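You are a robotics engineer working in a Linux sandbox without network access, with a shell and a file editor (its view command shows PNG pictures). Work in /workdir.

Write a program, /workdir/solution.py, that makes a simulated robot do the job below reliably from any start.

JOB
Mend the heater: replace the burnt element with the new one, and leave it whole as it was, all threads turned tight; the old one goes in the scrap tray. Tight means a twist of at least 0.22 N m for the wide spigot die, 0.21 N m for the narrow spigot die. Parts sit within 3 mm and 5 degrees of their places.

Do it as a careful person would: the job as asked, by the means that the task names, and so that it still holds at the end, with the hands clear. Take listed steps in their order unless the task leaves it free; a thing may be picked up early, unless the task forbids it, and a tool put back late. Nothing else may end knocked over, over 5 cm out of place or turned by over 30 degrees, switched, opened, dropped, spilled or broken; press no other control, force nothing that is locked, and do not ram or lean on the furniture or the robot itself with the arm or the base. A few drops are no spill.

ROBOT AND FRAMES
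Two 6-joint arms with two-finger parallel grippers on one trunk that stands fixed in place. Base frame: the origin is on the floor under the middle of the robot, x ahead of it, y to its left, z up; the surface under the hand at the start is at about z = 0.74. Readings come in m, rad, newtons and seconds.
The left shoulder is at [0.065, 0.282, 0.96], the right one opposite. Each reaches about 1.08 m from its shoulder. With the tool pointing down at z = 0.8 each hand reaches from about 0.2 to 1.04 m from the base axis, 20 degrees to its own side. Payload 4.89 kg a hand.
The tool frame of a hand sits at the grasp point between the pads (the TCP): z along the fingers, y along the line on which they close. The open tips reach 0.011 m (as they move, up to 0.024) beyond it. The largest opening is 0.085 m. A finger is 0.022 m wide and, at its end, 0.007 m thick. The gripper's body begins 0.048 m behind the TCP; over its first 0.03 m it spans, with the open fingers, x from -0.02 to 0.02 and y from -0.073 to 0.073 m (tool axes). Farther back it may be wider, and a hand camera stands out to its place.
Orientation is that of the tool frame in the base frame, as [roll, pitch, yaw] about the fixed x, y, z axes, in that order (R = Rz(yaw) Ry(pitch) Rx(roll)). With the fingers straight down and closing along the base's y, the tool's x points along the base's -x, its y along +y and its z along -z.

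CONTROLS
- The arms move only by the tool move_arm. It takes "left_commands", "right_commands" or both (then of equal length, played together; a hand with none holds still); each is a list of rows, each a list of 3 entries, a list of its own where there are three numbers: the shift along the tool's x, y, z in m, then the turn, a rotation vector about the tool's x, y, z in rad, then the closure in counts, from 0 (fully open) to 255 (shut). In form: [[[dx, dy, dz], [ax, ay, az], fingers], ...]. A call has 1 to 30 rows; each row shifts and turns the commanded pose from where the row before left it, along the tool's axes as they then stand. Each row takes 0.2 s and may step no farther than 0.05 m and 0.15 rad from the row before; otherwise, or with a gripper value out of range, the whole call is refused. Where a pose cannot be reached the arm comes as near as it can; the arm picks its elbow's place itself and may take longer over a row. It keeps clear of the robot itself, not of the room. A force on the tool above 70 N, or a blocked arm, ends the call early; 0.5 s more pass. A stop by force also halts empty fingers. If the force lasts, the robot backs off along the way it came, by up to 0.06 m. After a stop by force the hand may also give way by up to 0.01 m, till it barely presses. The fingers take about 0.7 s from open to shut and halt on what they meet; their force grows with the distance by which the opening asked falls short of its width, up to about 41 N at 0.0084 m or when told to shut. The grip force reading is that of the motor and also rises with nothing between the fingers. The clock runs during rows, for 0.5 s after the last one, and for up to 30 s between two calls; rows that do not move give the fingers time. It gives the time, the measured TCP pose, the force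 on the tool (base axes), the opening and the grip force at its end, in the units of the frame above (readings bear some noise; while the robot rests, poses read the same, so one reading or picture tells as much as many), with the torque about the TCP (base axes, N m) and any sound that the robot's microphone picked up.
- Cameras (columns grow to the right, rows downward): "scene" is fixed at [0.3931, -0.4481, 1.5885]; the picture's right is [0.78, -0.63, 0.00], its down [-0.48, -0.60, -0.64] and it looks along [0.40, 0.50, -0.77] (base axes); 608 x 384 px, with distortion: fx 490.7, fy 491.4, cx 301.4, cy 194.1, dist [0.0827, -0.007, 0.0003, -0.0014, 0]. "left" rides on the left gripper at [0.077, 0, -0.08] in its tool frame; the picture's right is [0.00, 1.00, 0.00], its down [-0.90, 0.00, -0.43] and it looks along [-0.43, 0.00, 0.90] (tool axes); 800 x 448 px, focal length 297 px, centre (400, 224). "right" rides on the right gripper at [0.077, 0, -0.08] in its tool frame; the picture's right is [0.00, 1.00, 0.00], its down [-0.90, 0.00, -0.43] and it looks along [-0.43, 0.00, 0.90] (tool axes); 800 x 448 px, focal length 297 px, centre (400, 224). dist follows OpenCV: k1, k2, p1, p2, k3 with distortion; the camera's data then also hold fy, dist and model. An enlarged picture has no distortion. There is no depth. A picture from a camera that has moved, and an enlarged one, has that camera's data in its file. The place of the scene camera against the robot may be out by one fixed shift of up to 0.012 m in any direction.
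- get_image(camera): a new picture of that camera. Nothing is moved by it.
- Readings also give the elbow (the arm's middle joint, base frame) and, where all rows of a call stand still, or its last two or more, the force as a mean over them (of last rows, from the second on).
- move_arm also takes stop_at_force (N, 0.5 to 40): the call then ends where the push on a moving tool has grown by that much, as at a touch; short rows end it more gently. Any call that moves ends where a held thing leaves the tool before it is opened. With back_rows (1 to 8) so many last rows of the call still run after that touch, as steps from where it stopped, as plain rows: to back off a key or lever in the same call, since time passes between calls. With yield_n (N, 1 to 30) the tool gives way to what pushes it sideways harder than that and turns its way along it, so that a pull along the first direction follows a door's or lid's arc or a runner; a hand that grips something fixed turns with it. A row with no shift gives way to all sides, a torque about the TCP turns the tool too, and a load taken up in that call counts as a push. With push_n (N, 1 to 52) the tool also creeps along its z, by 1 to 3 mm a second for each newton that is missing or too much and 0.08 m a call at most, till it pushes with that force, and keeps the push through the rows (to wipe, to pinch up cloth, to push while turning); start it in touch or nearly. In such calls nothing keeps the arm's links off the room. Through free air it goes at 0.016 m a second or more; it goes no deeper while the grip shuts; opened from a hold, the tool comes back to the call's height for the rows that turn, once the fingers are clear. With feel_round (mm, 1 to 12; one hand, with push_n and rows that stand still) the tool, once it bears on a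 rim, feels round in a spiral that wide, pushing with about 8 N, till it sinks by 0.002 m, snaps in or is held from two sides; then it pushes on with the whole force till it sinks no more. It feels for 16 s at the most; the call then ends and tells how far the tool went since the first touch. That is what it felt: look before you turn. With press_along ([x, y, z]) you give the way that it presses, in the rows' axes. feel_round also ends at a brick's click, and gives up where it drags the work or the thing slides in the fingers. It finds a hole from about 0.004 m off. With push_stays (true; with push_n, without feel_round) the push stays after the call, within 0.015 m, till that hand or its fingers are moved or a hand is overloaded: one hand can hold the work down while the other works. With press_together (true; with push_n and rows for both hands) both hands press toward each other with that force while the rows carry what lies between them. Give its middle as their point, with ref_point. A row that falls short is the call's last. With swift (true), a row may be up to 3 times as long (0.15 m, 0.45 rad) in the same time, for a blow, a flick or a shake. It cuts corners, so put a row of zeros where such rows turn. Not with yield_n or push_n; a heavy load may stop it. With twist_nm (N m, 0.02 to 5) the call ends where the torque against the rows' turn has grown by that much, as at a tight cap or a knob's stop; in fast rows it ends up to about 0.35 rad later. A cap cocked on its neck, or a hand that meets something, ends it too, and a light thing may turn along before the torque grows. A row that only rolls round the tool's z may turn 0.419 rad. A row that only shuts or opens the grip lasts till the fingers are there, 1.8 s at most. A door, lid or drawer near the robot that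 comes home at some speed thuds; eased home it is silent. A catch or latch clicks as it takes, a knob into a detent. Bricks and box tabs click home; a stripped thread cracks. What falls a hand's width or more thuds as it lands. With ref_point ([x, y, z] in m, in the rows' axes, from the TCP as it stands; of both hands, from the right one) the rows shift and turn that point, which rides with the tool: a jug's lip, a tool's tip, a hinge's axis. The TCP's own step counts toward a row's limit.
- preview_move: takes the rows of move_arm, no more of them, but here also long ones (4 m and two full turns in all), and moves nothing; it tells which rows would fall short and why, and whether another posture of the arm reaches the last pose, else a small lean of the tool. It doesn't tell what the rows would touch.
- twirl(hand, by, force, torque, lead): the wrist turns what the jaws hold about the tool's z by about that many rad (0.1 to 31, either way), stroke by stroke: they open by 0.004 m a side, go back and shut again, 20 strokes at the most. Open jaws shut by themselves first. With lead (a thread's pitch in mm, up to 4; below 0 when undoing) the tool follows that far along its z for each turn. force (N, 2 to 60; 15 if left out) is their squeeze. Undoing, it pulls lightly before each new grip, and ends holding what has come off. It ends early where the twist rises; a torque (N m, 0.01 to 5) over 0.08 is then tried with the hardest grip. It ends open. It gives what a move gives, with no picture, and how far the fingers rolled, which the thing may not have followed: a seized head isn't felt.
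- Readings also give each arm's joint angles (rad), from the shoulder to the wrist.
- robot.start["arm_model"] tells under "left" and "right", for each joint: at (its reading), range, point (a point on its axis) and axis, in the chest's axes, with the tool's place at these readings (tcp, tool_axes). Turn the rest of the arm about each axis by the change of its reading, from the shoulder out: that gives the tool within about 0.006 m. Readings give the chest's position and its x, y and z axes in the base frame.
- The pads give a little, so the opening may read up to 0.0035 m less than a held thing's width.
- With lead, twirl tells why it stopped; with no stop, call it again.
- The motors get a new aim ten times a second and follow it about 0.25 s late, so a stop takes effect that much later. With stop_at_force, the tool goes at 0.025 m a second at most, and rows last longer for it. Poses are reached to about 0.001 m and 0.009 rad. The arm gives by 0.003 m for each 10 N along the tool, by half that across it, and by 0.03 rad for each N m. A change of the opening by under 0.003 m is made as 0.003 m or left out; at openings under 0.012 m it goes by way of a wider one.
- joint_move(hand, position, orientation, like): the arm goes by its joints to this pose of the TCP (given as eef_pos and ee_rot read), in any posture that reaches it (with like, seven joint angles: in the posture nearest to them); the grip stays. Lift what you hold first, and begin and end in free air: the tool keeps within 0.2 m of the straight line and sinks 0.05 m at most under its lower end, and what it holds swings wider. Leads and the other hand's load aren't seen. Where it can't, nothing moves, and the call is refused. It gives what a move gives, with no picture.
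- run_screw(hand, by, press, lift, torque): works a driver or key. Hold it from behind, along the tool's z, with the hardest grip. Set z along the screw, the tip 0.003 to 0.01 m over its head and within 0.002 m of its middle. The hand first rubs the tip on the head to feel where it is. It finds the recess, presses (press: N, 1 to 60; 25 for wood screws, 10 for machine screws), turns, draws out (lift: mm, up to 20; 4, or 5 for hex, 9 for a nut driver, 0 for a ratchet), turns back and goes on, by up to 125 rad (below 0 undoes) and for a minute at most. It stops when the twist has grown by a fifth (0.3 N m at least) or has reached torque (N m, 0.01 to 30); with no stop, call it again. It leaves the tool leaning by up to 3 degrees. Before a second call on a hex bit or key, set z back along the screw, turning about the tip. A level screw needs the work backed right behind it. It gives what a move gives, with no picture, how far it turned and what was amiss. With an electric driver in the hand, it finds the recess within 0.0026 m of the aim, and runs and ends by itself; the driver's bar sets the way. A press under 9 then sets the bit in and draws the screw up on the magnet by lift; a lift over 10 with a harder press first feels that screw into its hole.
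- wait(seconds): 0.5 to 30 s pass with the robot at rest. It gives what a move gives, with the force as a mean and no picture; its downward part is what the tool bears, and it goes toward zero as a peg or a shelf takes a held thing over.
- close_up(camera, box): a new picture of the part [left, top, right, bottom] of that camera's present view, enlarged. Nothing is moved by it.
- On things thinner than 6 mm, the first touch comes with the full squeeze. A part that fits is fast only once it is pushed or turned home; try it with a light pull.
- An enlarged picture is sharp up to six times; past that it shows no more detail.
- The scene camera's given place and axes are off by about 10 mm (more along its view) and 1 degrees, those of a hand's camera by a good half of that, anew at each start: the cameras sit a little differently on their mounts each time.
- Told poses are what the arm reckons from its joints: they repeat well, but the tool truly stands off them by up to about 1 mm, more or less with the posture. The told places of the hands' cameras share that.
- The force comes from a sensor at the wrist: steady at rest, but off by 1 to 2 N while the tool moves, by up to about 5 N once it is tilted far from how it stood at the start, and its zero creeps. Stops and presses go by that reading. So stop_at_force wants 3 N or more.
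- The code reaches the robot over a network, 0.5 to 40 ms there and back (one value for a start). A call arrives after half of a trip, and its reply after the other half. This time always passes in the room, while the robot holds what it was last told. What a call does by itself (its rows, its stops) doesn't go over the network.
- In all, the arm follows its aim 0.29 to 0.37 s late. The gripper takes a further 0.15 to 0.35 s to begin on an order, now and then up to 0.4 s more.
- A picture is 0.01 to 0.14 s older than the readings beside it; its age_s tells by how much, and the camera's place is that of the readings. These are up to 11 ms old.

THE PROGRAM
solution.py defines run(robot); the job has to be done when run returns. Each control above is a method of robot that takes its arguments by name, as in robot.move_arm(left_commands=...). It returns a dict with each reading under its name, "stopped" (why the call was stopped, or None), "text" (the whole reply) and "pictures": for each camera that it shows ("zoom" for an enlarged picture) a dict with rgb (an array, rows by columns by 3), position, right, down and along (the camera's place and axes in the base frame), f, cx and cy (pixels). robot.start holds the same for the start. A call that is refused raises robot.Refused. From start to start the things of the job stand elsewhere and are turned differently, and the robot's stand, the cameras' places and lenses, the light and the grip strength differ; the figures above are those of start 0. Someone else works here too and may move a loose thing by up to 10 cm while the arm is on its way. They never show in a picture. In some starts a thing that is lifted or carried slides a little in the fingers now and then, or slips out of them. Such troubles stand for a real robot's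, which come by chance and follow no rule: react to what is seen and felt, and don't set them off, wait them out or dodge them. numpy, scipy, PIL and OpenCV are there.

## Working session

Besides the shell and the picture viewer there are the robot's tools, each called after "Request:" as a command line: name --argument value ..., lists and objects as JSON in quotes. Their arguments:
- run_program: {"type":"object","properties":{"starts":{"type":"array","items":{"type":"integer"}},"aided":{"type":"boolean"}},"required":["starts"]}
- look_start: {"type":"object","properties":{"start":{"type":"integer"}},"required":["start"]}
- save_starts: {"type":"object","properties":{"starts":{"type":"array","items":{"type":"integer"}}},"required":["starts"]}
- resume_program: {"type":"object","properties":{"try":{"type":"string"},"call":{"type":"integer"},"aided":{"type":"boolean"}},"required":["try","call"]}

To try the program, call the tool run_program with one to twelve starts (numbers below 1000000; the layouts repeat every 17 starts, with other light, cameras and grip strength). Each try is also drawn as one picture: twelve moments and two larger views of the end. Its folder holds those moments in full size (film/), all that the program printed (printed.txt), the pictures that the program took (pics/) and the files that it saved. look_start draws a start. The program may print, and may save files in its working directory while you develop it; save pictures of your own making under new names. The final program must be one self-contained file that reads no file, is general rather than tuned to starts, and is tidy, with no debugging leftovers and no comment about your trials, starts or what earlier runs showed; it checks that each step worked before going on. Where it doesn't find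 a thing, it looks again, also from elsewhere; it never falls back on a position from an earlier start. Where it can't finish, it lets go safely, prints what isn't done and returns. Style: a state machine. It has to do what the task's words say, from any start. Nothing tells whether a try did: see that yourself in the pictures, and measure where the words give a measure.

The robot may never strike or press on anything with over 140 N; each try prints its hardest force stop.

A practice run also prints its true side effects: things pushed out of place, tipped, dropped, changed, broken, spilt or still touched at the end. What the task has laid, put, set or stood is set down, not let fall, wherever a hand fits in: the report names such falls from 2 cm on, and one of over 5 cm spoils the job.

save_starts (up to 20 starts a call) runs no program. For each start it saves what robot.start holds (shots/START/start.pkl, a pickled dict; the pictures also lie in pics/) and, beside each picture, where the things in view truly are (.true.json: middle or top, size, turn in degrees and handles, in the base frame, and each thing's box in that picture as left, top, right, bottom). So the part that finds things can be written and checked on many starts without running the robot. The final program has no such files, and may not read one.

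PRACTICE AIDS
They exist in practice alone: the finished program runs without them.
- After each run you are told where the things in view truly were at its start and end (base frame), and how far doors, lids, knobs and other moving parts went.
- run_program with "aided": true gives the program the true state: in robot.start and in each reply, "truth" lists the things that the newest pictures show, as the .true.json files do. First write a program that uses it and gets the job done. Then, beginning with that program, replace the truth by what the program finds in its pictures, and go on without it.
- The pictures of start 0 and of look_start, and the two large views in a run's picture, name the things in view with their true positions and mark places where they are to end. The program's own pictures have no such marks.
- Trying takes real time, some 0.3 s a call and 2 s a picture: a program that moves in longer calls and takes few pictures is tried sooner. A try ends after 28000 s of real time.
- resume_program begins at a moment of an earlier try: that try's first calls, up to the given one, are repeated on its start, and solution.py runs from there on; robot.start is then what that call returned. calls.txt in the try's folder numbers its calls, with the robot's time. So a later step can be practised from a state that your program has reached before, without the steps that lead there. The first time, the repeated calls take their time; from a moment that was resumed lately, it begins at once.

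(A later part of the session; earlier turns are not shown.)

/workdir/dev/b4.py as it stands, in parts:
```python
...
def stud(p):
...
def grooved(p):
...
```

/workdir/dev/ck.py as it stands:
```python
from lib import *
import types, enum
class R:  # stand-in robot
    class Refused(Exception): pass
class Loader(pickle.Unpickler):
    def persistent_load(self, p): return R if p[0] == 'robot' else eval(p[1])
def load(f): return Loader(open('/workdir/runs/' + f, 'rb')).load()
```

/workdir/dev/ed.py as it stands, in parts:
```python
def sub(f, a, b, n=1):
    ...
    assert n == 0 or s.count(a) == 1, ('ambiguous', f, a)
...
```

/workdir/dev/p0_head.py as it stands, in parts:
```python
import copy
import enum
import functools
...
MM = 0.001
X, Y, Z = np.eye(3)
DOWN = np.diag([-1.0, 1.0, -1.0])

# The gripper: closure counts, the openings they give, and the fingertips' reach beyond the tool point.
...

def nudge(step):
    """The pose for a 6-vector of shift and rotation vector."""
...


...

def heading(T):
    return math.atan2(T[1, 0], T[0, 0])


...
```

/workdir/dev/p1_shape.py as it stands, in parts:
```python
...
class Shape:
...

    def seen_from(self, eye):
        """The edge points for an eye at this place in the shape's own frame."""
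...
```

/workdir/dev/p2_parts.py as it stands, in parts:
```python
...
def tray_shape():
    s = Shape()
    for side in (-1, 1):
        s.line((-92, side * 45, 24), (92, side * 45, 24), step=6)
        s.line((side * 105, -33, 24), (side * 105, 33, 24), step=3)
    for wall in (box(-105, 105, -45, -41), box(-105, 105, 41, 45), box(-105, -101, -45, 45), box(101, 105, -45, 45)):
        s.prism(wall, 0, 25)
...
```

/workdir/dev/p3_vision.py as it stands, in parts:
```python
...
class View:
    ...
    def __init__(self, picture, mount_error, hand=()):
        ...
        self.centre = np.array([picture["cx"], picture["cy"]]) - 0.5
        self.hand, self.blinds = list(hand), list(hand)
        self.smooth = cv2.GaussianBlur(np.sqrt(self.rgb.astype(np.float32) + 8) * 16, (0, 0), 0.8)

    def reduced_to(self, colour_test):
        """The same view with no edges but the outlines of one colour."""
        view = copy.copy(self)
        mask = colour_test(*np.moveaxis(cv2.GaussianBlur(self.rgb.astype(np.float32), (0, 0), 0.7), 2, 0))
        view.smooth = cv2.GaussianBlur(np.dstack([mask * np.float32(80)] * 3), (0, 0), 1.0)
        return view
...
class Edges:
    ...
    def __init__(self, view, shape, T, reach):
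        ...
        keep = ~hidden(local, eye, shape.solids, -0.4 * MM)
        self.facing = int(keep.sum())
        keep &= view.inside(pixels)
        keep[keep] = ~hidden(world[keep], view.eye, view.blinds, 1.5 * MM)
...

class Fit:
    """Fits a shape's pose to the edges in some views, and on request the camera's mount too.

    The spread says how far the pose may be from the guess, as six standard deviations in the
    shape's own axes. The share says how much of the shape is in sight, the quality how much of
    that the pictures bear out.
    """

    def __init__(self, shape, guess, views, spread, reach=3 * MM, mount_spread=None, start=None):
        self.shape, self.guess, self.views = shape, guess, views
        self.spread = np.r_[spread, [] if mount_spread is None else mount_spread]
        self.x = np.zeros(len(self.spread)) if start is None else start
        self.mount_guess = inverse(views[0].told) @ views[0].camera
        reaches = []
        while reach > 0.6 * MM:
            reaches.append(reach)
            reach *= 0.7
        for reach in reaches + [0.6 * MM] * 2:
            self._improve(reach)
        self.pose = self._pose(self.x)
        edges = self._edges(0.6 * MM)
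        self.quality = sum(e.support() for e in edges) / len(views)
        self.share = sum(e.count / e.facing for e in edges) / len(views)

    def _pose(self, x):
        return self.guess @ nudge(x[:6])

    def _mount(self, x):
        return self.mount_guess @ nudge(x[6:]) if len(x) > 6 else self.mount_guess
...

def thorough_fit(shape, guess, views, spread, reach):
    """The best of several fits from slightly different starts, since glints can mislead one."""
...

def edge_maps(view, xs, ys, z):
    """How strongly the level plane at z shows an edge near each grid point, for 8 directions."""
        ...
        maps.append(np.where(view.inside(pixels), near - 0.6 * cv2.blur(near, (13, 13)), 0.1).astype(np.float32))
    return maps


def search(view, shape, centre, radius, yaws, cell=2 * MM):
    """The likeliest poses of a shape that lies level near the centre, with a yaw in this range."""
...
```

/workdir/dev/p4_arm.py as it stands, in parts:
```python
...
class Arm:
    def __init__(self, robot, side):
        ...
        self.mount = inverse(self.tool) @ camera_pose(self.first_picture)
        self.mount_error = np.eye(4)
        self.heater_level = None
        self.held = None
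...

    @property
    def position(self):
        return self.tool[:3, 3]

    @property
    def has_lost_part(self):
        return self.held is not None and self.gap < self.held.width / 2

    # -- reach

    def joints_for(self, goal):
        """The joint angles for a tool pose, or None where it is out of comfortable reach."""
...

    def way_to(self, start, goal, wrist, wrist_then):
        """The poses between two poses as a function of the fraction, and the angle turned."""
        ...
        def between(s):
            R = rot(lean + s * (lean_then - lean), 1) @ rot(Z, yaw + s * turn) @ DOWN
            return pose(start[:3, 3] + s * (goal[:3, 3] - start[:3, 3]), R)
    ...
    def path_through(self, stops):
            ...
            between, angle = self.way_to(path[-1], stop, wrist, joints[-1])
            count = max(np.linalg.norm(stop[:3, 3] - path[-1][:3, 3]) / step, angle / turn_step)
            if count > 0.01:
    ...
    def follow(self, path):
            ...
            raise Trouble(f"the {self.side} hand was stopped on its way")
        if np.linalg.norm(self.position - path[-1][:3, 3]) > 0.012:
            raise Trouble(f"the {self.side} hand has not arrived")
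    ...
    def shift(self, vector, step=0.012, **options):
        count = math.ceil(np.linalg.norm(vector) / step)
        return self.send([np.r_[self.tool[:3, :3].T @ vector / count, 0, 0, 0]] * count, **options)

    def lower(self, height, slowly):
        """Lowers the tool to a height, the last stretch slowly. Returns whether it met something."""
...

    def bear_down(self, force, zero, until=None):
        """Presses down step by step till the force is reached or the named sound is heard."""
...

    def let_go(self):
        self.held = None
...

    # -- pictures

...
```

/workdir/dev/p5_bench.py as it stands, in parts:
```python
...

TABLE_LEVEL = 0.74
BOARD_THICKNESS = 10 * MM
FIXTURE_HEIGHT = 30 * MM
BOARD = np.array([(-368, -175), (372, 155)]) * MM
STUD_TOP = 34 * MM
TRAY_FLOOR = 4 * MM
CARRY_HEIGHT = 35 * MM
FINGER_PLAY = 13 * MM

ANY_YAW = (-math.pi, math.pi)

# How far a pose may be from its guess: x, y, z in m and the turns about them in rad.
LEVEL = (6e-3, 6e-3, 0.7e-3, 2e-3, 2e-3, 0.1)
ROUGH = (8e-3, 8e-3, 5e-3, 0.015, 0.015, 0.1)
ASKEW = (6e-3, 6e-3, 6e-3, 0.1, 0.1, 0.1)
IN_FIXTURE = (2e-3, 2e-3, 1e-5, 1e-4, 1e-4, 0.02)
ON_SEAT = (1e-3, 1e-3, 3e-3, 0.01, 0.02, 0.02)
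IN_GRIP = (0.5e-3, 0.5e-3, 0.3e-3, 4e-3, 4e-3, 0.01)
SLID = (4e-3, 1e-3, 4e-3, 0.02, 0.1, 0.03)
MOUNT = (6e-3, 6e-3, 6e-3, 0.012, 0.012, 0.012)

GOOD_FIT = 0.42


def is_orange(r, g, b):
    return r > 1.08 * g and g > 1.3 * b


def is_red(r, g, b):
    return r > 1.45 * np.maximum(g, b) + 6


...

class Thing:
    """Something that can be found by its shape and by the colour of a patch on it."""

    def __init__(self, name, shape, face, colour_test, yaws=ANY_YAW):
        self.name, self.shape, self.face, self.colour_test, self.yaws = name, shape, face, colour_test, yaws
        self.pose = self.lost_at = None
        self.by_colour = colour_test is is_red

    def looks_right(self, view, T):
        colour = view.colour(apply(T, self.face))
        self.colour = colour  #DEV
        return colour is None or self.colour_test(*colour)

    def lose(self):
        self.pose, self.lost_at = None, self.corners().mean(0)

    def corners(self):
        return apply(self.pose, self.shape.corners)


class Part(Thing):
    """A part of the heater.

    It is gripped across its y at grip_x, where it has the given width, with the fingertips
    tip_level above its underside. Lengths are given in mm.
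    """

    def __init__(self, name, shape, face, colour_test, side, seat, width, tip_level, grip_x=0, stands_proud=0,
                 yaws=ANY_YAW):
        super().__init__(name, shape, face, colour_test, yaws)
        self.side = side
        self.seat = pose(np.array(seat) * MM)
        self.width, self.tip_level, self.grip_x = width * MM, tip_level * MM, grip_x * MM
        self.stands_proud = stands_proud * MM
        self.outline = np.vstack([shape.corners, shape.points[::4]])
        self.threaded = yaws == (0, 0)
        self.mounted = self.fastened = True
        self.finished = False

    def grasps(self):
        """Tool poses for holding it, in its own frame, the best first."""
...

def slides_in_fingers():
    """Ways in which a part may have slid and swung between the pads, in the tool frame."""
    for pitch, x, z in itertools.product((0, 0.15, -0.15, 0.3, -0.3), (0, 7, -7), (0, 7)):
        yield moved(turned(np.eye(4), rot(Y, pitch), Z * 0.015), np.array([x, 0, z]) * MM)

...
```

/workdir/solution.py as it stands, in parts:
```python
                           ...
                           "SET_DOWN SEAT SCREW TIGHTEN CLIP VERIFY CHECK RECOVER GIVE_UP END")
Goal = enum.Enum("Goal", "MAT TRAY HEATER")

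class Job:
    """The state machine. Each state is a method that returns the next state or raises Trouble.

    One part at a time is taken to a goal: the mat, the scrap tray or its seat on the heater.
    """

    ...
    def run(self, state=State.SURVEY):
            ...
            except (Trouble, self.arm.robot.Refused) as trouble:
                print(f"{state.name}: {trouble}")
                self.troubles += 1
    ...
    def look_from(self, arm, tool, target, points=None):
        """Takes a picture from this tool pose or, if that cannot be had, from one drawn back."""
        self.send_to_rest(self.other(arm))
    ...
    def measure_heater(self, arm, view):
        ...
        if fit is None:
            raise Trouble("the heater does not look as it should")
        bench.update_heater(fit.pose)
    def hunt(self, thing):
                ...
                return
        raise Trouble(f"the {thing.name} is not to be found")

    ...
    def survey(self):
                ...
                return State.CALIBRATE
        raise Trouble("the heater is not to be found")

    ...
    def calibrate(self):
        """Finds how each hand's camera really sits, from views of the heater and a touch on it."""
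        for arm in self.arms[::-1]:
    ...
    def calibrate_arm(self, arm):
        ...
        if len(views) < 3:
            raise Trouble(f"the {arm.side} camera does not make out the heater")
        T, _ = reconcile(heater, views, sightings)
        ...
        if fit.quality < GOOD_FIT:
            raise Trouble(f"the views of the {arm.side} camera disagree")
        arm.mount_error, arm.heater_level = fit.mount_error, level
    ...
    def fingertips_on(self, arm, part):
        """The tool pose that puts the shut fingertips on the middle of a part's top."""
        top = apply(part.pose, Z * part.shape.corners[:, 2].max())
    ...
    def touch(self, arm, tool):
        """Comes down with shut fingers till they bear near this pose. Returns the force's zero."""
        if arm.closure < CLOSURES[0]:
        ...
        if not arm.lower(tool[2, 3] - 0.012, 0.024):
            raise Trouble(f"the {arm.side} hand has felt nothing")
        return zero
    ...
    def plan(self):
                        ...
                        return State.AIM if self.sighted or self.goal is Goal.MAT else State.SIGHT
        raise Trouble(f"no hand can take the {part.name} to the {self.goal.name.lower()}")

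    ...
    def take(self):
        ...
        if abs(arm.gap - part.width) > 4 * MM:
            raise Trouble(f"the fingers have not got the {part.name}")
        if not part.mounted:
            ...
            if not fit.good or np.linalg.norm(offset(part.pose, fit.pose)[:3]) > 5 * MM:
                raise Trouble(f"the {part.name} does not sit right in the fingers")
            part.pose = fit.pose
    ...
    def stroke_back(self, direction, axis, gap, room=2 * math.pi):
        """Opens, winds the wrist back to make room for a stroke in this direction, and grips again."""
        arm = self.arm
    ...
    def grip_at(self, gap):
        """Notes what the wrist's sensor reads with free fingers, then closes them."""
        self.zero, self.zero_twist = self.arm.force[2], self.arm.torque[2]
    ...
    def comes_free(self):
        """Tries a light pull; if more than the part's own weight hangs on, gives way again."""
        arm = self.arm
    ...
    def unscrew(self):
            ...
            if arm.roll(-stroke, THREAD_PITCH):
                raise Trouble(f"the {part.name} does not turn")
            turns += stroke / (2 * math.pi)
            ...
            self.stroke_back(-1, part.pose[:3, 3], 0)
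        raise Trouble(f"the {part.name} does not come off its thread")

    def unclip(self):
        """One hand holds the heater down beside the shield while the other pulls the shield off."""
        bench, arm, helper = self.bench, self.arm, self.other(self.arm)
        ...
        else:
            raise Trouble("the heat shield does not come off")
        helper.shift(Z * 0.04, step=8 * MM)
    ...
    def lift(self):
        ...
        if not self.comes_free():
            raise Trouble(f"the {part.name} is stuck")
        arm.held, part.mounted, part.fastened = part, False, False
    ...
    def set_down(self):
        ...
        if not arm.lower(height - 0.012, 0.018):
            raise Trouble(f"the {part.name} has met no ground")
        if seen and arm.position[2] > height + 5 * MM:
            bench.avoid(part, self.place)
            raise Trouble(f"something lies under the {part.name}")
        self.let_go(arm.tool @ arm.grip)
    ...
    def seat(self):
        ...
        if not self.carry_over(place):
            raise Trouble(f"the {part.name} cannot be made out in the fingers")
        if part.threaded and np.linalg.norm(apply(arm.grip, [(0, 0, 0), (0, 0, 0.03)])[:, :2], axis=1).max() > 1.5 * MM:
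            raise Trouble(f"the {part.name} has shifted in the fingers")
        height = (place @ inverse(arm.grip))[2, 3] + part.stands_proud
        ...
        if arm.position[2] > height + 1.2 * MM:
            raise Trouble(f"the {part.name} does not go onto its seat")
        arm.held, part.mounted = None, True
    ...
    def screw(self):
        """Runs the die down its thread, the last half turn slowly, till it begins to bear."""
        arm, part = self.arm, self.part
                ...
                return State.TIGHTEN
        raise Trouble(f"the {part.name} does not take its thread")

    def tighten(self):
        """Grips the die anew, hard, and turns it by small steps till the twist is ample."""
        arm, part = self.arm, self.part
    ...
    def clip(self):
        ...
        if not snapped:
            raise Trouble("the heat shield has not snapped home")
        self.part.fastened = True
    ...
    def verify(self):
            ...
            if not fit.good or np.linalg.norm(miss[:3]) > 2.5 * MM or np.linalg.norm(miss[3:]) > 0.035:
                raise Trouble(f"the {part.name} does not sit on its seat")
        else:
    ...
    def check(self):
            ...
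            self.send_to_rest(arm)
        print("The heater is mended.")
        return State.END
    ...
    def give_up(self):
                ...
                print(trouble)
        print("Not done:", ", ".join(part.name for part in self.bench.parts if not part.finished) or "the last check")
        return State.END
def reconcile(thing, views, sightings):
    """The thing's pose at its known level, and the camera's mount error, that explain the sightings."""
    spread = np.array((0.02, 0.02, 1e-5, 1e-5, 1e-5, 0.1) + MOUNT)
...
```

```bash
cd /workdir/dev && cat > t3.py <<'E'
from ck import *
job, state, *_ = load('014_start12/ck/170_PLAN.pkl')
b = job.bench; part = job.part; arm = job.right
print([ (p.name, short(p.pose)) for p in b.parts+[b.tray,b.leaflet]])
for g in list(part.grasps())[:2]:
    print(b.can_work(arm, part, part.pose, g), b.rise_from(part.pose))
    for T in job.places(): print(short(T), b.can_work(arm, part, T, g), arm.reaches(T@g))
E
python3 t3.py; grep -n "PLAN" ../runs/014_start12/printed.txt | head -20
```

```text
[('burnt element', '(884.7 -26.8 784.9 | 0.0 0.0 90.3)'), ('new element', '(927.9 -253.7 748.9 | -0.0 0.0 102.4)'), ('flat plate', '(884.4 41.2 792.9 | 0.0 0.0 90.3)'), ('heat shield', '(884.7 -26.6 786.1 | 0.0 0.0 90.3)'), ('wide die', '(779.5 26.0 748.8 | 0.0 0.0 -0.3)'), ('narrow die', '(794.6 101.0 749.0 | 0.0 0.0 0.2)'), ('scrap tray', '(799.8 -203.0 750.5 | -0.3 -0.2 89.9)'), ('leaflet', '(1065.9 61.7 740.0 | 0.0 0.0 -0.3)')]
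True 0.03279986214108932
(989.8 -33.3 748.9 | 0.0 0.0 90.3) False False
(989.7 -18.3 748.9 | 0.0 0.0 90.3) False False
(989.8 -48.3 748.9 | 0.0 0.0 90.3) False False
(989.6 -3.3 748.9 | 0.0 0.0 90.3) False False
(989.9 -63.3 748.9 | 0.0 0.0 90.3) False False
(989.5 11.7 748.9 | 0.0 0.0 90.3) False False
(990.0 -78.3 748.9 | 0.0 0.0 90.3) False False
(989.5 26.7 748.9 | 0.0 0.0 90.3) False False
(990.1 -93.3 748.9 | 0.0 0.0 90.3) False False
(989.4 41.7 748.9 | 0.0 0.0 90.3) False False
(990.1 -108.3 748.9 | 0.0 0.0 90.3) False False
(989.3 56.7 748.9 | 0.0 0.0 90.3) False False
True 0.03279986214108932
(989.8 -33.3 748.9 | 0.0 0.0 90.3) False False
(989.7 -18.3 748.9 | 0.0 0.0 90.3) False False
(989.8 -48.3 748.9 | 0.0 0.0 90.3) False False
(989.6 -3.3 748.9 | 0.0 0.0 90.3) False False
(989.9 -63.3 748.9 | 0.0 0.0 90.3) False False
(989.5 11.7 748.9 | 0.0 0.0 90.3) False False
(990.0 -78.3 748.9 | 0.0 0.0 90.3) False False
(989.5 26.7 748.9 | 0.0 0.0 90.3) False False
(990.1 -93.3 748.9 | 0.0 0.0 90.3) False False
(989.4 41.7 748.9 | 0.0 0.0 90.3) False False
(990.1 -108.3 748.9 | 0.0 0.0 90.3) False False
(989.3 56.7 748.9 | 0.0 0.0 90.3) False False
62:[59 t95 r119] PLAN narrow die MAT right
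80:[115 t187 r258] PLAN wide die MAT left
100:[170 t275 r406] PLAN heat shield MAT left
101:PLAN: no hand can take the heat shield to the mat
106:[174 t283 r413] PLAN heat shield MAT left
107:PLAN: no hand can take the heat shield to the mat
112:[176 t287 r418] PLAN heat shield MAT left
113:PLAN: no hand can take the heat shield to the mat
118:[178 t292 r423] PLAN heat shield MAT left
119:PLAN: no hand can take the heat shield to the mat
124:[180 t296 r428] PLAN heat shield MAT left
125:PLAN: no hand can take the heat shield to the mat
130:[182 t301 r433] PLAN heat shield MAT left
131:PLAN: no hand can take the heat shield to the mat
```

```bash
cd /workdir/dev && mkdir -p old && cp p?_*.py harness.py old/ && cat > e2.py <<'E'
from ed import *
# ---- p0
sub('p0_head.py', "import copy\n", "import collections\nimport copy\n")
sub('p0_head.py', "    return math.atan2(T[1, 0], T[0, 0])", "    return math.atan2(-T[0, 1], T[1, 1])")
sub('p0_head.py', "def heading(T):", '''def distance(A, B):
    return np.linalg.norm(A[:3, 3] - B[:3, 3])


def heading(T):''')
# ---- p1
sub('p1_shape.py', "    def seen_from(self, eye):", '''    def resting(self, rotation):
        """The pose with this rotation that has the shape's lowest corner at z = 0."""
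        return pose(-Z * (self.corners @ rotation[2]).min(), rotation)

    def seen_from(self, eye):''')
# ---- p2
sub('p2_parts.py', '''    for side in (-1, 1):
        s.line((-92, side * 45, 24), (92, side * 45, 24), step=6)
        s.line((side * 105, -33, 24), (side * 105, 33, 24), step=3)
''', '''    for side, z in itertools.product((-1, 1), (0.5, 24.5)):
        s.line((-92, side * 45, z), (92, side * 45, z), step=6)
        s.line((side * 105, -33, z), (side * 105, 33, z), step=3)
''')
# ---- p3
sub('p3_vision.py', "        self.hand, self.blinds = list(hand), list(hand)\n", "        self.hand, self.blinds = list(hand), list(hand)\n        self.outlines_only = False\n")
sub('p3_vision.py', "        view = copy.copy(self)\n        mask", "        view = copy.copy(self)\n        view.outlines_only = True\n        mask")
sub('p3_vision.py', "        self.facing = int(keep.sum())\n", '''        if view.outlines_only:
            keep &= ~hidden(2 * local - eye, eye, shape.solids, -0.4 * MM)
        self.facing = int(keep.sum())
''')
between('p3_vision.py', 'class Fit:', '    def _mount(self', '''class Fit:
    """Fits a shape's pose to the edges in some views, and on request the camera's mount too.

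    The spread says how far the pose may be from the guess, as six standard deviations in the axes
    of the pivot, which is a frame on the shape. The share says how much of the shape is in sight,
    the quality how much of that the pictures bear out.
    """

    def __init__(self, shape, guess, views, spread, reach, pivot=ORIGIN, mount_spread=(), start=None):
        self.shape, self.guess, self.views, self.pivot = shape, guess, views, pivot
        self.spread = np.r_[spread, mount_spread]
        self.x = np.zeros(len(self.spread)) if start is None else start
        self.mount_guess = inverse(views[0].told) @ views[0].camera
        while reach > 0.6 * MM:
            self._improve(reach)
            reach *= 0.7
        for _ in range(2):
            self._improve(0.6 * MM)
        self.pose = self._pose(self.x)
        edges = self._edges(0.6 * MM)
        self.quality = sum(e.support() for e in edges) / len(views)
        self.share = sum(e.count / e.facing for e in edges) / len(views)

    def _pose(self, x):
        return self.guess @ self.pivot @ nudge(x[:6]) @ inverse(self.pivot)

''')
sub('p0_head.py', "X, Y, Z = np.eye(3)\n", "X, Y, Z = np.eye(3)\nORIGIN = np.eye(4)\n")
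between('p3_vision.py', 'def thorough_fit', 'def edge_maps', '''def thorough_fit(shape, guess, views, spread, reach, pivot):
    """The best of several fits from slightly different starts, since glints can mislead one."""
    fits = [Fit(shape, guess, views, spread, reach, pivot)]
    if 0.2 < fits[0].quality < 0.85:
        kicks = np.diag(np.minimum(spread, (0, 1.5 * MM, 0, 0, 0, 0.025)))[[1, 5]]
        starts = [np.zeros(6)] + [fits[0].x + side * kick for kick in kicks for side in (-1, 1)]
        fits += [Fit(shape, guess, views, spread, 2 * MM, pivot, start=start) for start in starts]
    return max(fits, key=lambda fit: fit.quality + 0.02 * (fit is fits[0]))


''')
sub('p3_vision.py', "    return maps\n", "    return np.array(maps)\n")
between('p3_vision.py', 'def search(', None, '''def top_edges(shape, count):
    """Some of the edge points that show from anywhere above, with their directions."""
    middle = shape.points.mean(0)
    keep = np.abs(shape.tangents[:, 2]) < 0.9
    for side in (X, Y, -X, -Y):
        eye = middle + Z + 0.3 * side
        keep &= ~hidden(shape.seen_from(eye), eye, shape.solids, -0.4 * MM)
    chosen = np.random.default_rng(0).permutation(np.flatnonzero(keep))[:count]
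    return shape.seen_from(middle + Z)[chosen], shape.tangents[chosen]


def search(views, shape, centre, radius, yaws, lies):
    """The likeliest poses of a shape within a radius of the centre, the best first.

    Each is one of the lies, put at the centre's level and turned by a yaw in the given range.
    """
    cell, middle = 2 * MM, shape.points.mean(0)
    pad = math.ceil((np.linalg.norm(shape.points - middle, axis=1) + np.abs(shape.radii)).max() / cell) + 1
    n = math.ceil(radius / cell)
    xs, ys = (c + np.arange(-n - pad, n + pad + 1) * cell for c in centre[:2])
    eye = np.mean([view.eye for view in views], 0)

    @functools.lru_cache(maxsize=None)
    def maps(level):
        return np.mean([edge_maps(view, xs, ys, centre[2] + level * cell) for view in views], 0)

    found = []
    for lie in lies:
        lie = moved(lie, -apply(lie, middle) * (1, 1, 0))
        points, tangents = top_edges(Shape().join(shape, lie), 90)
        planes = [maps(round(z / cell)) for z in points[:, 2]]
        size = np.linalg.norm(points[:, :2], axis=1).max()
        best, best_yaw = np.full((2, 2 * n + 1, 2 * n + 1), -1e9, np.float32)
        for yaw in np.linspace(*yaws, 1 + math.ceil((yaws[1] - yaws[0]) * size / (2.5 * cell))):
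            spots, ways = points @ rot(Z, yaw).T, tangents @ rot(Z, yaw).T
            sight = spots + centre - eye
            ways = ways - sight * ways[:, 2:] / sight[:, 2:]
            ways = np.round(np.arctan2(ways[:, 1], ways[:, 0]) * 8 / math.pi).astype(int) % 8
            spots = np.round(spots / cell).astype(int) + pad
            score = sum(plane[w, j:j + 2 * n + 1, i:i + 2 * n + 1]
                        for plane, w, (i, j, _) in zip(planes, ways.tolist(), spots.tolist())) / len(points)
            best_yaw[score > best] = yaw
            best = np.maximum(best, score)
        for j, i in np.argwhere((best == cv2.dilate(best, np.ones((5, 5)))) & (best > 0.2)):
            found.append((best[j, i], (xs[i + pad], ys[j + pad], centre[2], float(best_yaw[j, i])), lie))
    return (flat_pose(*place) @ lie for _, place, lie in sorted(found, key=lambda peak: -peak[0]))
''')
# ---- p4
between('p4_arm.py', '    def joints_for', '    def way_to', '''    def chain(self, joints):
        """The tool's pose at these joint angles, with a point on each joint's axis and the axes."""
        T, pivots, axes = ORIGIN, [], []
        for pivot, axis, angle in zip(self.pivots, self.axes, joints - self.home):
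            pivots.append(apply(T, pivot))
            axes.append(T[:3, :3] @ axis)
            T = T @ turned(ORIGIN, rot(axis, angle), pivot)
        return T @ self.home_tool, np.array(pivots), np.array(axes)

    def joints_for(self, goal):
        """The joint angles for a tool pose, or None where it is out of comfortable reach."""
        joints = self.home.copy()
        for _ in range(40):
            T, pivots, axes = self.chain(joints)
            miss = np.r_[goal[:3, 3] - T[:3, 3], rotvec(goal[:3, :3] @ T[:3, :3].T)]
            if np.linalg.norm(miss) < 1e-4:
                joints[-1] = wrap(joints[-1])
                spare = np.minimum(joints - self.limits[:, 0], self.limits[:, 1] - joints)
                return joints if (spare[self.axes.any(1)] > 0.11).all() else None
            J = np.c_[np.cross(axes, T[:3, 3] - pivots), axes].T
            step = J.T @ np.linalg.solve(J @ J.T + 1e-5 * np.eye(6), miss)
            joints += step / max(1.0, np.abs(step[:-1]).max() / 0.4)
        return None

    def reaches(self, goal, solids=()):
        """Whether the tool can have this pose while elbow and wrist keep off the solids."""
        joints = self.joints_for(goal)
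        return joints is not None and clearance(self.chain(joints)[1][-4:-1], solids) > 0.085

''')
between('p4_arm.py', '    def lower(self', '    def bear_down', '''    def approach(self, point, slowly):
        """Moves the tool to a point, the last stretch slowly. Returns whether it met something."""
        way = (point - self.position) @ self.tool[:3, :3]
        length = np.linalg.norm(way)
        slowly = min(slowly, length)
        steps = []
        for stretch, step in ((length - slowly, 4.5 * MM), (slowly, 1.2 * MM)):
            count = math.ceil(stretch / step)
            steps += [np.r_[unit(way) * stretch / count, 0, 0, 0] for _ in range(count)]
        return self.send(steps, stop_at_force=4)

    def lower(self, height, slowly):
        return self.approach(np.array([*self.position[:2], height]), slowly)

''')
between('p4_arm.py', '    def let_go(self', '    # -- pictures', '''    def let_go(self, gap):
        self.held = None
        self.set_gap(gap)

''')
sub('p4_arm.py', "    # -- reach\n", '''    @property
    def is_gripping(self):
        return self.gap > np.interp(self.closure, CLOSURES[::-1], GAPS[::-1]) + 1 * MM

    # -- reach
''')
sub('p4_arm.py', "        count = math.ceil(np.linalg.norm(vector) / step)\n", "        count = max(1, math.ceil(np.linalg.norm(vector) / step))\n")
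sub('p4_arm.py', "        if np.linalg.norm(self.position - path[-1][:3, 3]) > 0.012:", "        if distance(self.tool, path[-1]) > 0.012:")
sub('p4_arm.py', "np.linalg.norm(stop[:3, 3] - path[-1][:3, 3]) / step", "distance(path[-1], stop) / step")
sub('p4_arm.py', "        self.mount_error = np.eye(4)\n", "        self.mount_error = ORIGIN\n")
E
python3 e2.py && grep -n "has_lost_part" p4_arm.py
```

```text
52:    def has_lost_part(self):
135:            if self.has_lost_part:
```

```bash
cd /workdir/dev && cat > e3.py <<'E'
from ed import *
between('p5_bench.py', 'TABLE_LEVEL = ', 'def is_orange', '''TABLE_LEVEL = 0.74
BOARD_THICKNESS = 10 * MM
FIXTURE_HEIGHT = 30 * MM
BOARD = np.array([(-368, -175), (372, 155)]) * MM
STUD_TOP = 34 * MM
TRAY_FLOOR = 4 * MM
TRAY_INSIDE = np.array([103, 43]) * MM
CARRY_HEIGHT = 35 * MM

ANY_YAW = (-math.pi, math.pi)
HALF_TURN = (0, math.pi)

# How far a pose may be from its guess: x, y, z in m and the turns about them in rad.
LEVEL = (6e-3, 6e-3, 0.7e-3, 2e-3, 2e-3, 0.1)
ROUGH = (8e-3, 8e-3, 5e-3, 0.015, 0.015, 0.1)
ASKEW = (6e-3, 6e-3, 6e-3, 0.1, 0.1, 0.1)
IN_FIXTURE = (2e-3, 2e-3, 1e-5, 1e-4, 1e-4, 0.02)
ON_SEAT = (1e-3, 1e-3, 3e-3, 0.01, 0.02, 0.02)
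IN_GRIP = (0.5e-3, 0.5e-3, 0.3e-3, 4e-3, 4e-3, 0.01)
SLID = (4e-3, 1e-3, 4e-3, 0.02, 0.1, 0.03)
MOUNT = (6e-3, 6e-3, 6e-3, 0.012, 0.012, 0.012)

GOOD_FIT = 0.42
SURE_FIT = 0.6

# The tool's pose in a part's frame, the widths of the part and of the open fingers there, how far
# the tool backs off to be clear of the part, its lean and yaw in degrees, and its drawbacks.
Grasp = collections.namedtuple("Grasp", "tool width opening backing lean yaw cost")


''')
between('p5_bench.py', 'class Thing:', 'def slides_in_fingers', '''class Thing:
    """Something that can be found by its shape and by the colour of a patch on it.

    Its pose is None while it is not known. A thing with HALF_TURN yaws looks the same from both ends.
    """

    def __init__(self, name, shape, face, colour_test, yaws=ANY_YAW):
        self.name, self.shape, self.face, self.colour_test, self.yaws = name, shape, face, colour_test, yaws
        self.pose = self.last_pose = None

    def looks_right(self, view, T):
        colour = view.colour(apply(T, self.face))
        return colour is not None and self.colour_test(*colour)

    def corners(self, T=None):
        return apply(self.pose if T is None else T, self.shape.corners)

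    def lose(self):
        self.pose, self.last_pose = None, self.pose

    def find(self, T):
        """Takes on a measured pose, keeping the ends as they were if they look the same."""
        last = self.last_pose if self.pose is None else self.pose
        turned_round = self.yaws == HALF_TURN and last is not None and np.trace(last[:3, :2].T @ T[:3, :2]) < 0
        self.pose = T @ flat_pose(0, 0, 0, math.pi) if turned_round else T


class Part(Thing):
    """A part of the heater, with the hand that usually takes it and its seat. Lengths are in mm.

    The widths tell, for the tool's yaws in degrees, how wide it is between the fingers. These take
    it at one of the grip_xs, with their tips tip_level above its underside.
    """

    threaded = False

    def __init__(self, name, shape, face, colour_test, yaws, side, seat, widths, tip_level, grip_xs=(0,),
                 stands_proud=0):
        super().__init__(name, shape, face, colour_test, yaws)
        self.side, self.seat, self.stands_proud = side, pose(np.array(seat) * MM), stands_proud * MM
        self.outline = np.vstack([shape.corners, shape.points[::4]])
        self.size = np.ptp(shape.corners, axis=0)
        self.topples = self.size[0] < 3 * self.size[2]
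        self.grasps = list(self.make_grasps(widths, tip_level, grip_xs))
        self.mounted = self.fastened = True
        self.finished = False

    def make_grasps(self, widths, tip_level, grip_xs):
        leans = (0, 10, -10, 20, -20, 30, -30, 60, -60) + self.topples * (180, 150, -150, 120, -120)
        for lean, yaw, x, higher, play in itertools.product(leans, widths, grip_xs, (0, 3), (13, 7)):
            R = rot(Z, math.radians(yaw)) @ rot(Y, math.radians(lean)) @ DOWN
            width, level = widths[yaw] * MM, (tip_level + higher + 11) * MM
            pads = np.array([x * MM, 0, level if abs(lean) < 90 else self.size[2] - level])
            tool = pose(pads + R[:, 2] * (11 * MM - tip_reach(width)), R)
            backing = tip_reach(width) - apply(inverse(tool), self.shape.corners)[:, 2].min() + 8 * MM
            cost = abs(lean) + 3 * higher + 3 * (13 - play) + abs(x - grip_xs[0]) + 3 * (widths[0] - widths[yaw])
            yield Grasp(tool, width, width + play * MM, backing, lean, yaw, cost)

    def lies(self):
        """How it can be put down: upright or, on the way there, on its side."""
        return [self.shape.resting(rot(Y, angle)) for angle in (0, math.pi / 2)[:1 + self.topples]]

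    def tumbles(self):
        """The tilts and heights in which it may have come to rest after a fall."""
        length, width, _ = self.size
        pitches, rolls = (np.linspace(-most, most, 1 + 2 * round(most / min(0.3, 0.02 / size)))
                          for most, size in ((math.pi / 2, length), (math.pi, width)))
        tilts = [rot(Y, pitch) @ rot(X, roll) for pitch in pitches for roll in rolls[1:]]
        return [moved(self.shape.resting(R), Z * height) for R in tilts if self.topples or R[2, 2] > 0.25
                for height in np.arange(-0.005, 0.06, 0.01)]


class Die(Part):
    """A round part that screws onto a stud."""

    threaded = True

    def __init__(self, name, radius, colour_test, x):
        super().__init__(name, die_shape(radius), patch(radius / 3, radius / 3, 27), colour_test, HALF_TURN, "left",
                         seat=(x, 0, 24), widths=dict.fromkeys((0, 45, -45, 90, -90, 135, -135, 180), 2 * radius + 1),
                         tip_level=12, stands_proud=5)

    def find(self, T):
        """Takes on a measured pose, turned about the die's axis so that its y is level."""
        x, y, z = T[:3, 2]
        towards = rot(Z, math.atan2(y, x))
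        R = towards @ rot(Y, math.atan2(math.hypot(x, y), z))
        self.pose = pose(T[:3, 3], R @ towards.T if z > 0.98 else R)


class Bench:
    """What is known of the things and where they are."""

    def __init__(self, arms):
        self.arms = arms
        self.wide = Die("wide die", 19.55, is_orange, 0)
        self.narrow = Die("narrow die", 14.55, is_dark, STUD_PITCH)
        self.shield = Part("heat shield", shield_shape(), patch(10, 15, 22), is_plain, HALF_TURN, "right",
                           seat=(-67.8, 0, 7.2), widths={0: 56, 180: 56, 90: 52, -90: 52}, tip_level=8.5,
                           stands_proud=1.5)
        self.plate = Part("flat plate", plate_shape(), patch(30, 12, 10) + X * 0.01, is_plain, ANY_YAW, "left",
                          seat=(0, 0, 14), widths={180: 48.4, 0: 48.4}, tip_level=2, grip_xs=(20, -5, 45))
        self.burnt, self.new = (
            Part(name, element_shape(), patch(4, 12, 22), test, ANY_YAW, "right",
                 seat=(-68, 0, 6), widths={180: 40, 0: 40}, tip_level=10)
            for name, test in (("burnt element", is_brown), ("new element", is_pale)))
        self.new.mounted = self.new.fastened = False
        self.parts = [self.burnt, self.new, self.plate, self.shield, self.wide, self.narrow]
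        self.tray = Thing("scrap tray", tray_shape(), patch(85, 30, 4), is_red, HALF_TURN)
        self.leaflet = Thing("leaflet", leaflet_shape(), patch(0, 200, 5), is_plain)
        self.heater = Thing("heater", None, patch(9, 9, 54), is_orange)
        self.grooved = grooved_shape()
        self.fixture = Shape().prism(box(-112, 80, -38, 38), -30, 9)
        self.ground = Shape().prism(box(*BOARD.T.ravel() / MM), -50, -30).prism(box(-900, 900, -900, 900), -900, -40)
        self.no_go = []
        self.update_heater()

    def update_heater(self, T=None):
        """Brings the heater's shape, and the poses of the parts on it, up to date."""
        heater = self.heater
        heater.pose = heater.pose if T is None else T
        heater.shape = Shape().join(self.grooved, ORIGIN)
        for part in self.parts:
            if part.mounted:
                proud = Z * (0 if part.fastened else part.stands_proud)
                heater.shape.join(part.shape, moved(part.seat, proud))
                part.pose = None if heater.pose is None else moved(self.seat_of(part), proud)

    def mark(self, part, mounted, fastened=False):
        part.mounted, part.fastened = mounted, fastened
        self.update_heater()

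    def seat_of(self, part):
        T = self.heater.pose @ part.seat
        return pose(T[:3, 3]) if part.threaded else T

    @property
    def mat_level(self):
        return self.heater.pose[2, 3] - FIXTURE_HEIGHT

    def carry_level(self, part, T):
        """How high the part's underside must be lifted from this pose before it is carried."""
        low = part.corners(T)[:, 2].min()
        over_studs = self.heater.pose[2, 3] + STUD_TOP + 6 * MM
        return max(over_studs if low > self.heater.pose[2, 3] else self.mat_level + CARRY_HEIGHT, low + 0.012)

    def lifted(self, part, T):
        return moved(T, Z * (self.carry_level(part, T) - part.corners(T)[:, 2].min()))

    def solids(self, but=()):
        """The solids of all things whose places are known, apart from those named and those held."""
        held = [arm.held for arm in self.arms]
        solids = [s for thing in self.parts + [self.tray, self.leaflet]
                  if thing.pose is not None and thing not in but and thing not in held
                  for s in thing.shape.solids_at(thing.pose)]
        if self.heater.pose is not None and self.heater not in but:
            solids += self.grooved.solids_at(self.heater.pose) + self.fixture.solids_at(self.heater.pose)
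        return solids

    def floor(self):
        """The solids of the board and the table."""
        return [] if self.heater.pose is None else self.ground.solids_at(self.heater.pose)

    # -- judging

    def is_on_seat(self, part, T, proud=0.0):
        """Whether the pose is that of the part's seat, or above it by no more than proud."""
        miss = offset(self.seat_of(part), T)
        miss[2] -= np.clip(miss[2], 0, proud)
        return np.linalg.norm(miss[:3]) < 2.3 * MM and np.linalg.norm(miss[3:]) < 0.045

    def is_in_tray(self, part):
        corners = apply(inverse(self.tray.pose), part.corners())
        return (np.abs(corners[:, :2]) < TRAY_INSIDE).all() and corners[:, 2].max() < TRAY_FLOOR + part.size[2] + 4 * MM

    def lies_well(self, part):
        """Whether a loose part stands upright on the board or table, and touches nothing else."""
        return (part.pose[2, 2] > 0.99 and part.corners()[:, 2].min() < self.mat_level + 2.5 * MM
                and clearance(apply(part.pose, part.outline), self.solids(but=[part])) > 2 * MM)

    # -- measuring

    def view_for(self, view, thing):
        """The view made ready for measuring one thing: the others may hide parts of it."""
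        view = view.reduced_to(thing.colour_test) if thing is self.tray else copy.copy(view)
        but = [thing, self.heater] + [p for p in self.parts if p.mounted and thing is self.heater]
        view.blinds = view.hand + self.solids(but)
        for arm in self.arms:
            if arm.held not in (None, thing):
                view.blinds += arm.held.shape.solids_at(arm.tool @ arm.grip)
        return view

    def fit(self, views, thing, *tries, reach=4 * MM, pivot=ORIGIN):
        """The best sound fit from (guess, spread) pairs, or None. A later pair must fit clearly better."""
        views, best = [self.view_for(view, thing) for view in views], None
        for guess, spread in tries:
            fit = thorough_fit(thing.shape, guess, views, spread, reach, pivot)
            note_fit(views, thing, guess, spread, fit)  #DEV
            if best is None or fit.quality > best.quality + 0.06:
                best = fit
            if best.quality > 0.8:
                break
        colours = [view.colour(apply(best.pose, thing.face)) for view in views]
        wrong = [not thing.colour_test(*colour) for colour in colours if colour is not None]
        return best if best.quality > GOOD_FIT and best.share > 0.3 and not (wrong and all(wrong)) else None

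    def fit_loose(self, views, thing, guess):
        """Fits a thing that lies either flat on the board or in some other way."""
        flat = flat_pose(*guess[:2, 3], self.mat_level, heading(guess))
        may_be_flat = guess[2, 2] > 0.98 and distance(guess, flat) < 0.012
        return self.fit(views, thing, *[(flat, LEVEL), (guess, ASKEW)][not may_be_flat:], reach=5 * MM)

    def spot(self, views, thing, centre, radius, spread=None, lies=(ORIGIN,)):
        """The best fit of a thing anywhere within a radius of the centre, or None."""
        ready, tried, fits = [self.view_for(view, thing) for view in views], [], []
        for T in itertools.islice(search(ready, thing.shape, np.array(centre), radius, thing.yaws, lies), 3000):
            points = apply(T, thing.shape.points[::10])
            if (not any(thing.looks_right(view, T) for view in ready)
                    or any(np.linalg.norm(points - other, axis=1).max() < 0.012 for other in tried)):
                continue
            tried.append(points)
            fit = self.fit(views, thing, (T, spread), reach=5 * MM) if spread else self.fit_loose(views, thing, T)
            if fit and fit.share > 0.45:
                fits.append(fit)
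            if len(tried) > 4 + math.sqrt(len(lies)) or fits and fits[-1].quality > 0.7:
                break
        return max(fits, key=lambda fit: fit.quality, default=None)

    # -- planning

    def obstacles_for(self, arm):
        other = next(a for a in self.arms if a is not arm)
        return self.solids() + self.floor() + other.body().solids_at(other.tool)

    def travel(self, arm, goal):
        """Moves the tool to a pose by a short way that keeps well clear of everything."""
        solids, outline = self.obstacles_for(arm), arm.outline()

        def room(T):
            return clearance(apply(T, outline), solids)

        least = min(4 * MM, room(arm.tool), room(goal)) - 1 * MM
        best, best_cost = None, math.inf
        for length, stops in sorted(routes(arm.tool, goal), key=lambda route: route[0]):
            path = arm.path_through(stops) if length < best_cost else None
            if path is None:
                continue
            poses = [a @ nudge(offset(a, b) * s) for a, b in zip(path, path[1:]) for s in (1 / 3, 2 / 3, 1)]
            rooms = np.array([room(T) for T in poses] + [1.0])
            cost = length + 2.0 * np.maximum(0.016 - rooms, 0).sum()
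            if rooms.min() > least and cost < best_cost:
                best, best_cost = path, cost
        if best is None:
            raise Trouble(f"the {arm.side} hand has no clear way")
        arm.follow(best)

    def vantage(self, arm, T, target):
        """The pose, or one drawn back towards the arm's shoulder, that is clear and within reach."""
        back = unit((arm.pivots[0] - target) * (1, 1, 0))
        solids, outline = self.obstacles_for(arm), arm.outline()
        for shift, lean in ((0, 0), (20, 0), (40, 0), (40, 10), (40, 20), (40, 30), (40, 40)):
            drawn = moved(turned(T, rot(np.cross(Z, back), math.radians(lean)), target), back * shift * MM)
            if clearance(apply(drawn, outline), solids) > 0.012 and arm.reaches(drawn):
                return drawn
        raise Trouble(f"the {arm.side} hand cannot get a view")

    def can_work(self, arm, part, place, grasp):
        """Whether the hand fits round the part at this place, and can come and go with and without it."""
        tool = place @ grasp.tool
        if tool[2, 2] > -0.42:
            return False
        before, hand = tool @ pose(-Z * grasp.backing), arm.body(grasp.opening).points
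        points = np.vstack([apply(tool, hand), apply(before, hand), apply(tool, arm.body(grasp.width).points)])
        leaflet = self.leaflet.shape.solids_at(self.leaflet.pose)
        return (clearance(points, self.solids(but=[part]) + self.floor()) > 0.5 * MM
                and clearance(points, leaflet) > 0.012
                and clearance(apply(grasp.tool, hand), part.shape.solids) > 0.5 * MM
                and all(arm.reaches(T, self.floor() + leaflet)
                        for T in (tool, before, self.lifted(part, place) @ grasp.tool)))

    def free_spots(self, part, lie):
        """Poses for the part on the bare board, the handiest first."""
        solids = self.solids(but=[part]) + self.no_go
        grid = itertools.product(np.arange(-0.30, 0.27, 0.015), np.arange(-0.12, 0.135, 0.015), [-FIXTURE_HEIGHT])
        places = sorted(apply(self.heater.pose, list(grid)),
                        key=lambda place: np.linalg.norm(place - part.pose[:3, 3]) + 0.3 * place[0])
        for turn in np.radians((0, 90, -90, 180, 45, -45, 135, -135)):
            spots = []
            for place in places:
                T = flat_pose(*place, heading(part.pose) + turn) @ lie
                if any(distance(T, spot) < 0.04 for spot in spots):
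                    continue
                points = apply(T, part.outline)
                on_board = apply(inverse(self.heater.pose), points)[:, :2]
                if (((on_board > BOARD[0] + 0.02) & (on_board < BOARD[1] - 0.02)).all()
                        and clearance(points, solids) > 0.035):
                    spots.append(T)
            yield from spots

    def tray_spots(self, part):
        middle = (part.shape.corners.min(0) + part.shape.corners.max(0)) * (0.5, 0.5, 0)
        floor = self.tray.pose[:3, 3] + Z * TRAY_FLOOR
        return [flat_pose(*floor, heading(self.tray.pose) + yaw) @ pose(-middle) for yaw in HALF_TURN]


''')
sub('p5_bench.py', "turned(np.eye(4), rot(Y, pitch)", "turned(ORIGIN, rot(Y, pitch)")
E
python3 e3.py && cat > p6_job.py <<'E'


# ---------------------------------------------------------------- the job

THREAD_PITCH = 1.25 * MM
THREAD_TURNS = 4
TIGHT_TWIST = 0.33
PAD_GIVE = 0.6 * MM
HOLD_DOWN_FORCE = 38
CLIP_FORCE = 52
CLEAR_HEIGHT = TABLE_LEVEL + 0.13
MOST_TROUBLES = 25
MOST_MOVES = 60

State = enum.Enum("State", "SURVEY CALIBRATE FIND_LEAFLET TAKE_STOCK CHOOSE PLAN SIGHT AIM TAKE UNSCREW UNCLIP "
                           "LIFT SET_DOWN SEAT SCREW TIGHTEN CLIP VERIFY CHECK RECOVER GIVE_UP END")
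Goal = enum.Enum("Goal", "MAT TRAY HEATER")


class Job:
    """The state machine. Each state is a method that returns the next state or raises Trouble.

    One part at a time is taken to a goal: the mat, the scrap tray or its seat on the heater.
    """

    def __init__(self, robot):
        self.left, self.right = self.arms = [Arm(robot, "left"), Arm(robot, "right")]
        self.bench = Bench(self.arms)
        self.arm = self.right
        self.part = self.goal = self.grasp = self.place = None
        self.sighted = False
        self.moves = 0
        self.troubles = []
        self.zero = self.zero_twist = 0.0

    def run(self, state=State.SURVEY):
        while state is not State.END:
            note_state(self, state)  #DEV
            try:
                state = getattr(self, state.name.lower())()
            except (Trouble, self.arm.robot.Refused) as trouble:
                print(f"{state.name}: {trouble}")
                self.troubles.append(self.grasp and self.manner(self.arm, self.grasp))
                state = State.RECOVER if len(self.troubles) < MOST_TROUBLES else State.GIVE_UP

    # -- looking

    def other(self, arm):
        return self.left if arm is self.right else self.right

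    def send_to_rest(self, arm):
        if distance(arm.tool, arm.rest) > 0.03:
            self.bench.travel(arm, arm.rest)

    def go(self, arm, goal):
        self.send_to_rest(self.other(arm))
        self.bench.travel(arm, goal)

    def look_from(self, arm, tool, target, points=None):
        """Takes a picture from this tool pose or, if that cannot be had, from one drawn back."""
        self.send_to_rest(self.other(arm))
        self.bench.travel(arm, self.bench.vantage(arm, tool, target))
        return arm.picture(points)

    def look_closely(self, arm, thing, T, tool):
        """Two enlarged views, side by side, from above a thing at pose T, with the yaw of the tool pose."""
        corners = thing.corners(T)
        low, high = corners.min(0), corners.max(0)
        top = np.array([*(low + high)[:2] / 2, high[2]])
        above = pose(top + Z * (0.045 + 0.3 * np.linalg.norm(high - low)), facing_down(lean_and_yaw(tool)[1]))
        aside = above[:3, 1] * math.copysign(0.04, above[:3, 1] @ (arm.pivots[0] - top))
        return [self.look_from(arm, moved(above, shift), top, corners) for shift in (aside, 0)]

    def measure(self, arm, thing, tool):
        """Measures a loose thing where it should be. If it is not there, it counts as lost."""
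        fit = self.bench.fit_loose(self.look_closely(arm, thing, thing.pose, tool), thing, thing.pose)
        if fit:
            thing.find(fit.pose)
        else:
            thing.lose()
        return fit is not None

    def measure_heater(self, arm, tool):
        bench, heater = self.bench, self.bench.heater
        view = self.look_from(arm, tool, np.array([*tool[:2, 3], heater.pose[2, 3]]), heater.corners())
        guess = flat_pose(*heater.pose[:2, 3], arm.heater_level, heading(heater.pose))
        fit = (bench.fit([view], heater, (guess, IN_FIXTURE), reach=3 * MM)
               or bench.spot([view], heater, guess[:3, 3], 0.03, IN_FIXTURE))
        if fit is None:
            raise Trouble("the heater does not look as it should")
        bench.update_heater(fit.pose)

    def sightings(self, thing):
        """Looks for a loose thing, first where it was lost, then all over the bench; yields what may be it."""
        bench = self.bench
        spots = list(apply(bench.heater.pose, [(-0.25, -0.03, 0), (-0.25, -0.17, 0), (0, 0.1, 0), (0.25, -0.03, 0),
                                               (-0.25, 0.14, 0), (0.25, 0.14, 0), (0, -0.12, 0)]))
        was_lost = thing.last_pose is not None
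        if was_lost:
            spots.insert(0, thing.corners(thing.last_pose).mean(0))
        for x, y, _ in spots:
            spot, views = np.array([x, y, bench.mat_level]), []
            arm = min(self.arms, key=lambda a: np.linalg.norm(a.pivots[0] - spot) - 0.1 * (a is self.arm))
            for yaw in np.radians((0, 80, -80)):
                try:
                    views.append(self.look_from(arm, pose(spot + Z * 0.18, facing_down(yaw)), spot))
                except Trouble:
                    continue
                yield arm, bench.spot(views[-1:], thing, spot, 0.22)
            if was_lost and views and thing in bench.parts:
                yield arm, bench.spot(views, thing, spot, 0.1, lies=thing.tumbles())

    def hunt(self, thing):
        """Finds a loose thing: each sighting gets a close look, till one leaves no doubt."""
        best = None
        for arm, fit in self.sightings(thing):
            fit = fit and self.bench.fit_loose(self.look_closely(arm, thing, fit.pose, arm.tool), thing, fit.pose)
            if fit and (best is None or fit.quality > best.quality):
                best = fit
            if best and best.quality > SURE_FIT:
                break
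        if best is None:
            raise Trouble(f"the {thing.name} is not to be found")
        thing.find(best.pose)

    # -- getting to know the bench

    def survey(self):
        """Finds the heater. The board lies round it, and the leaflet stands behind the board."""
        bench, heater = self.bench, self.bench.heater
        level = TABLE_LEVEL + BOARD_THICKNESS + FIXTURE_HEIGHT
        for view in self.overviews():
            fit = bench.spot([view], heater, (0.75, 0, level), 0.4, ROUGH)
            if fit is None:
                continue
            centre = fit.pose[:3, 3]
            over = pose((centre[0] - 0.08, centre[1], 1.06), DOWN)
            view = self.look_from(self.right, over, centre, apply(fit.pose, heater.shape.corners * 1.3))
            fit = bench.spot([view], heater, (*centre[:2], level), 0.04, ROUGH)
            if fit:
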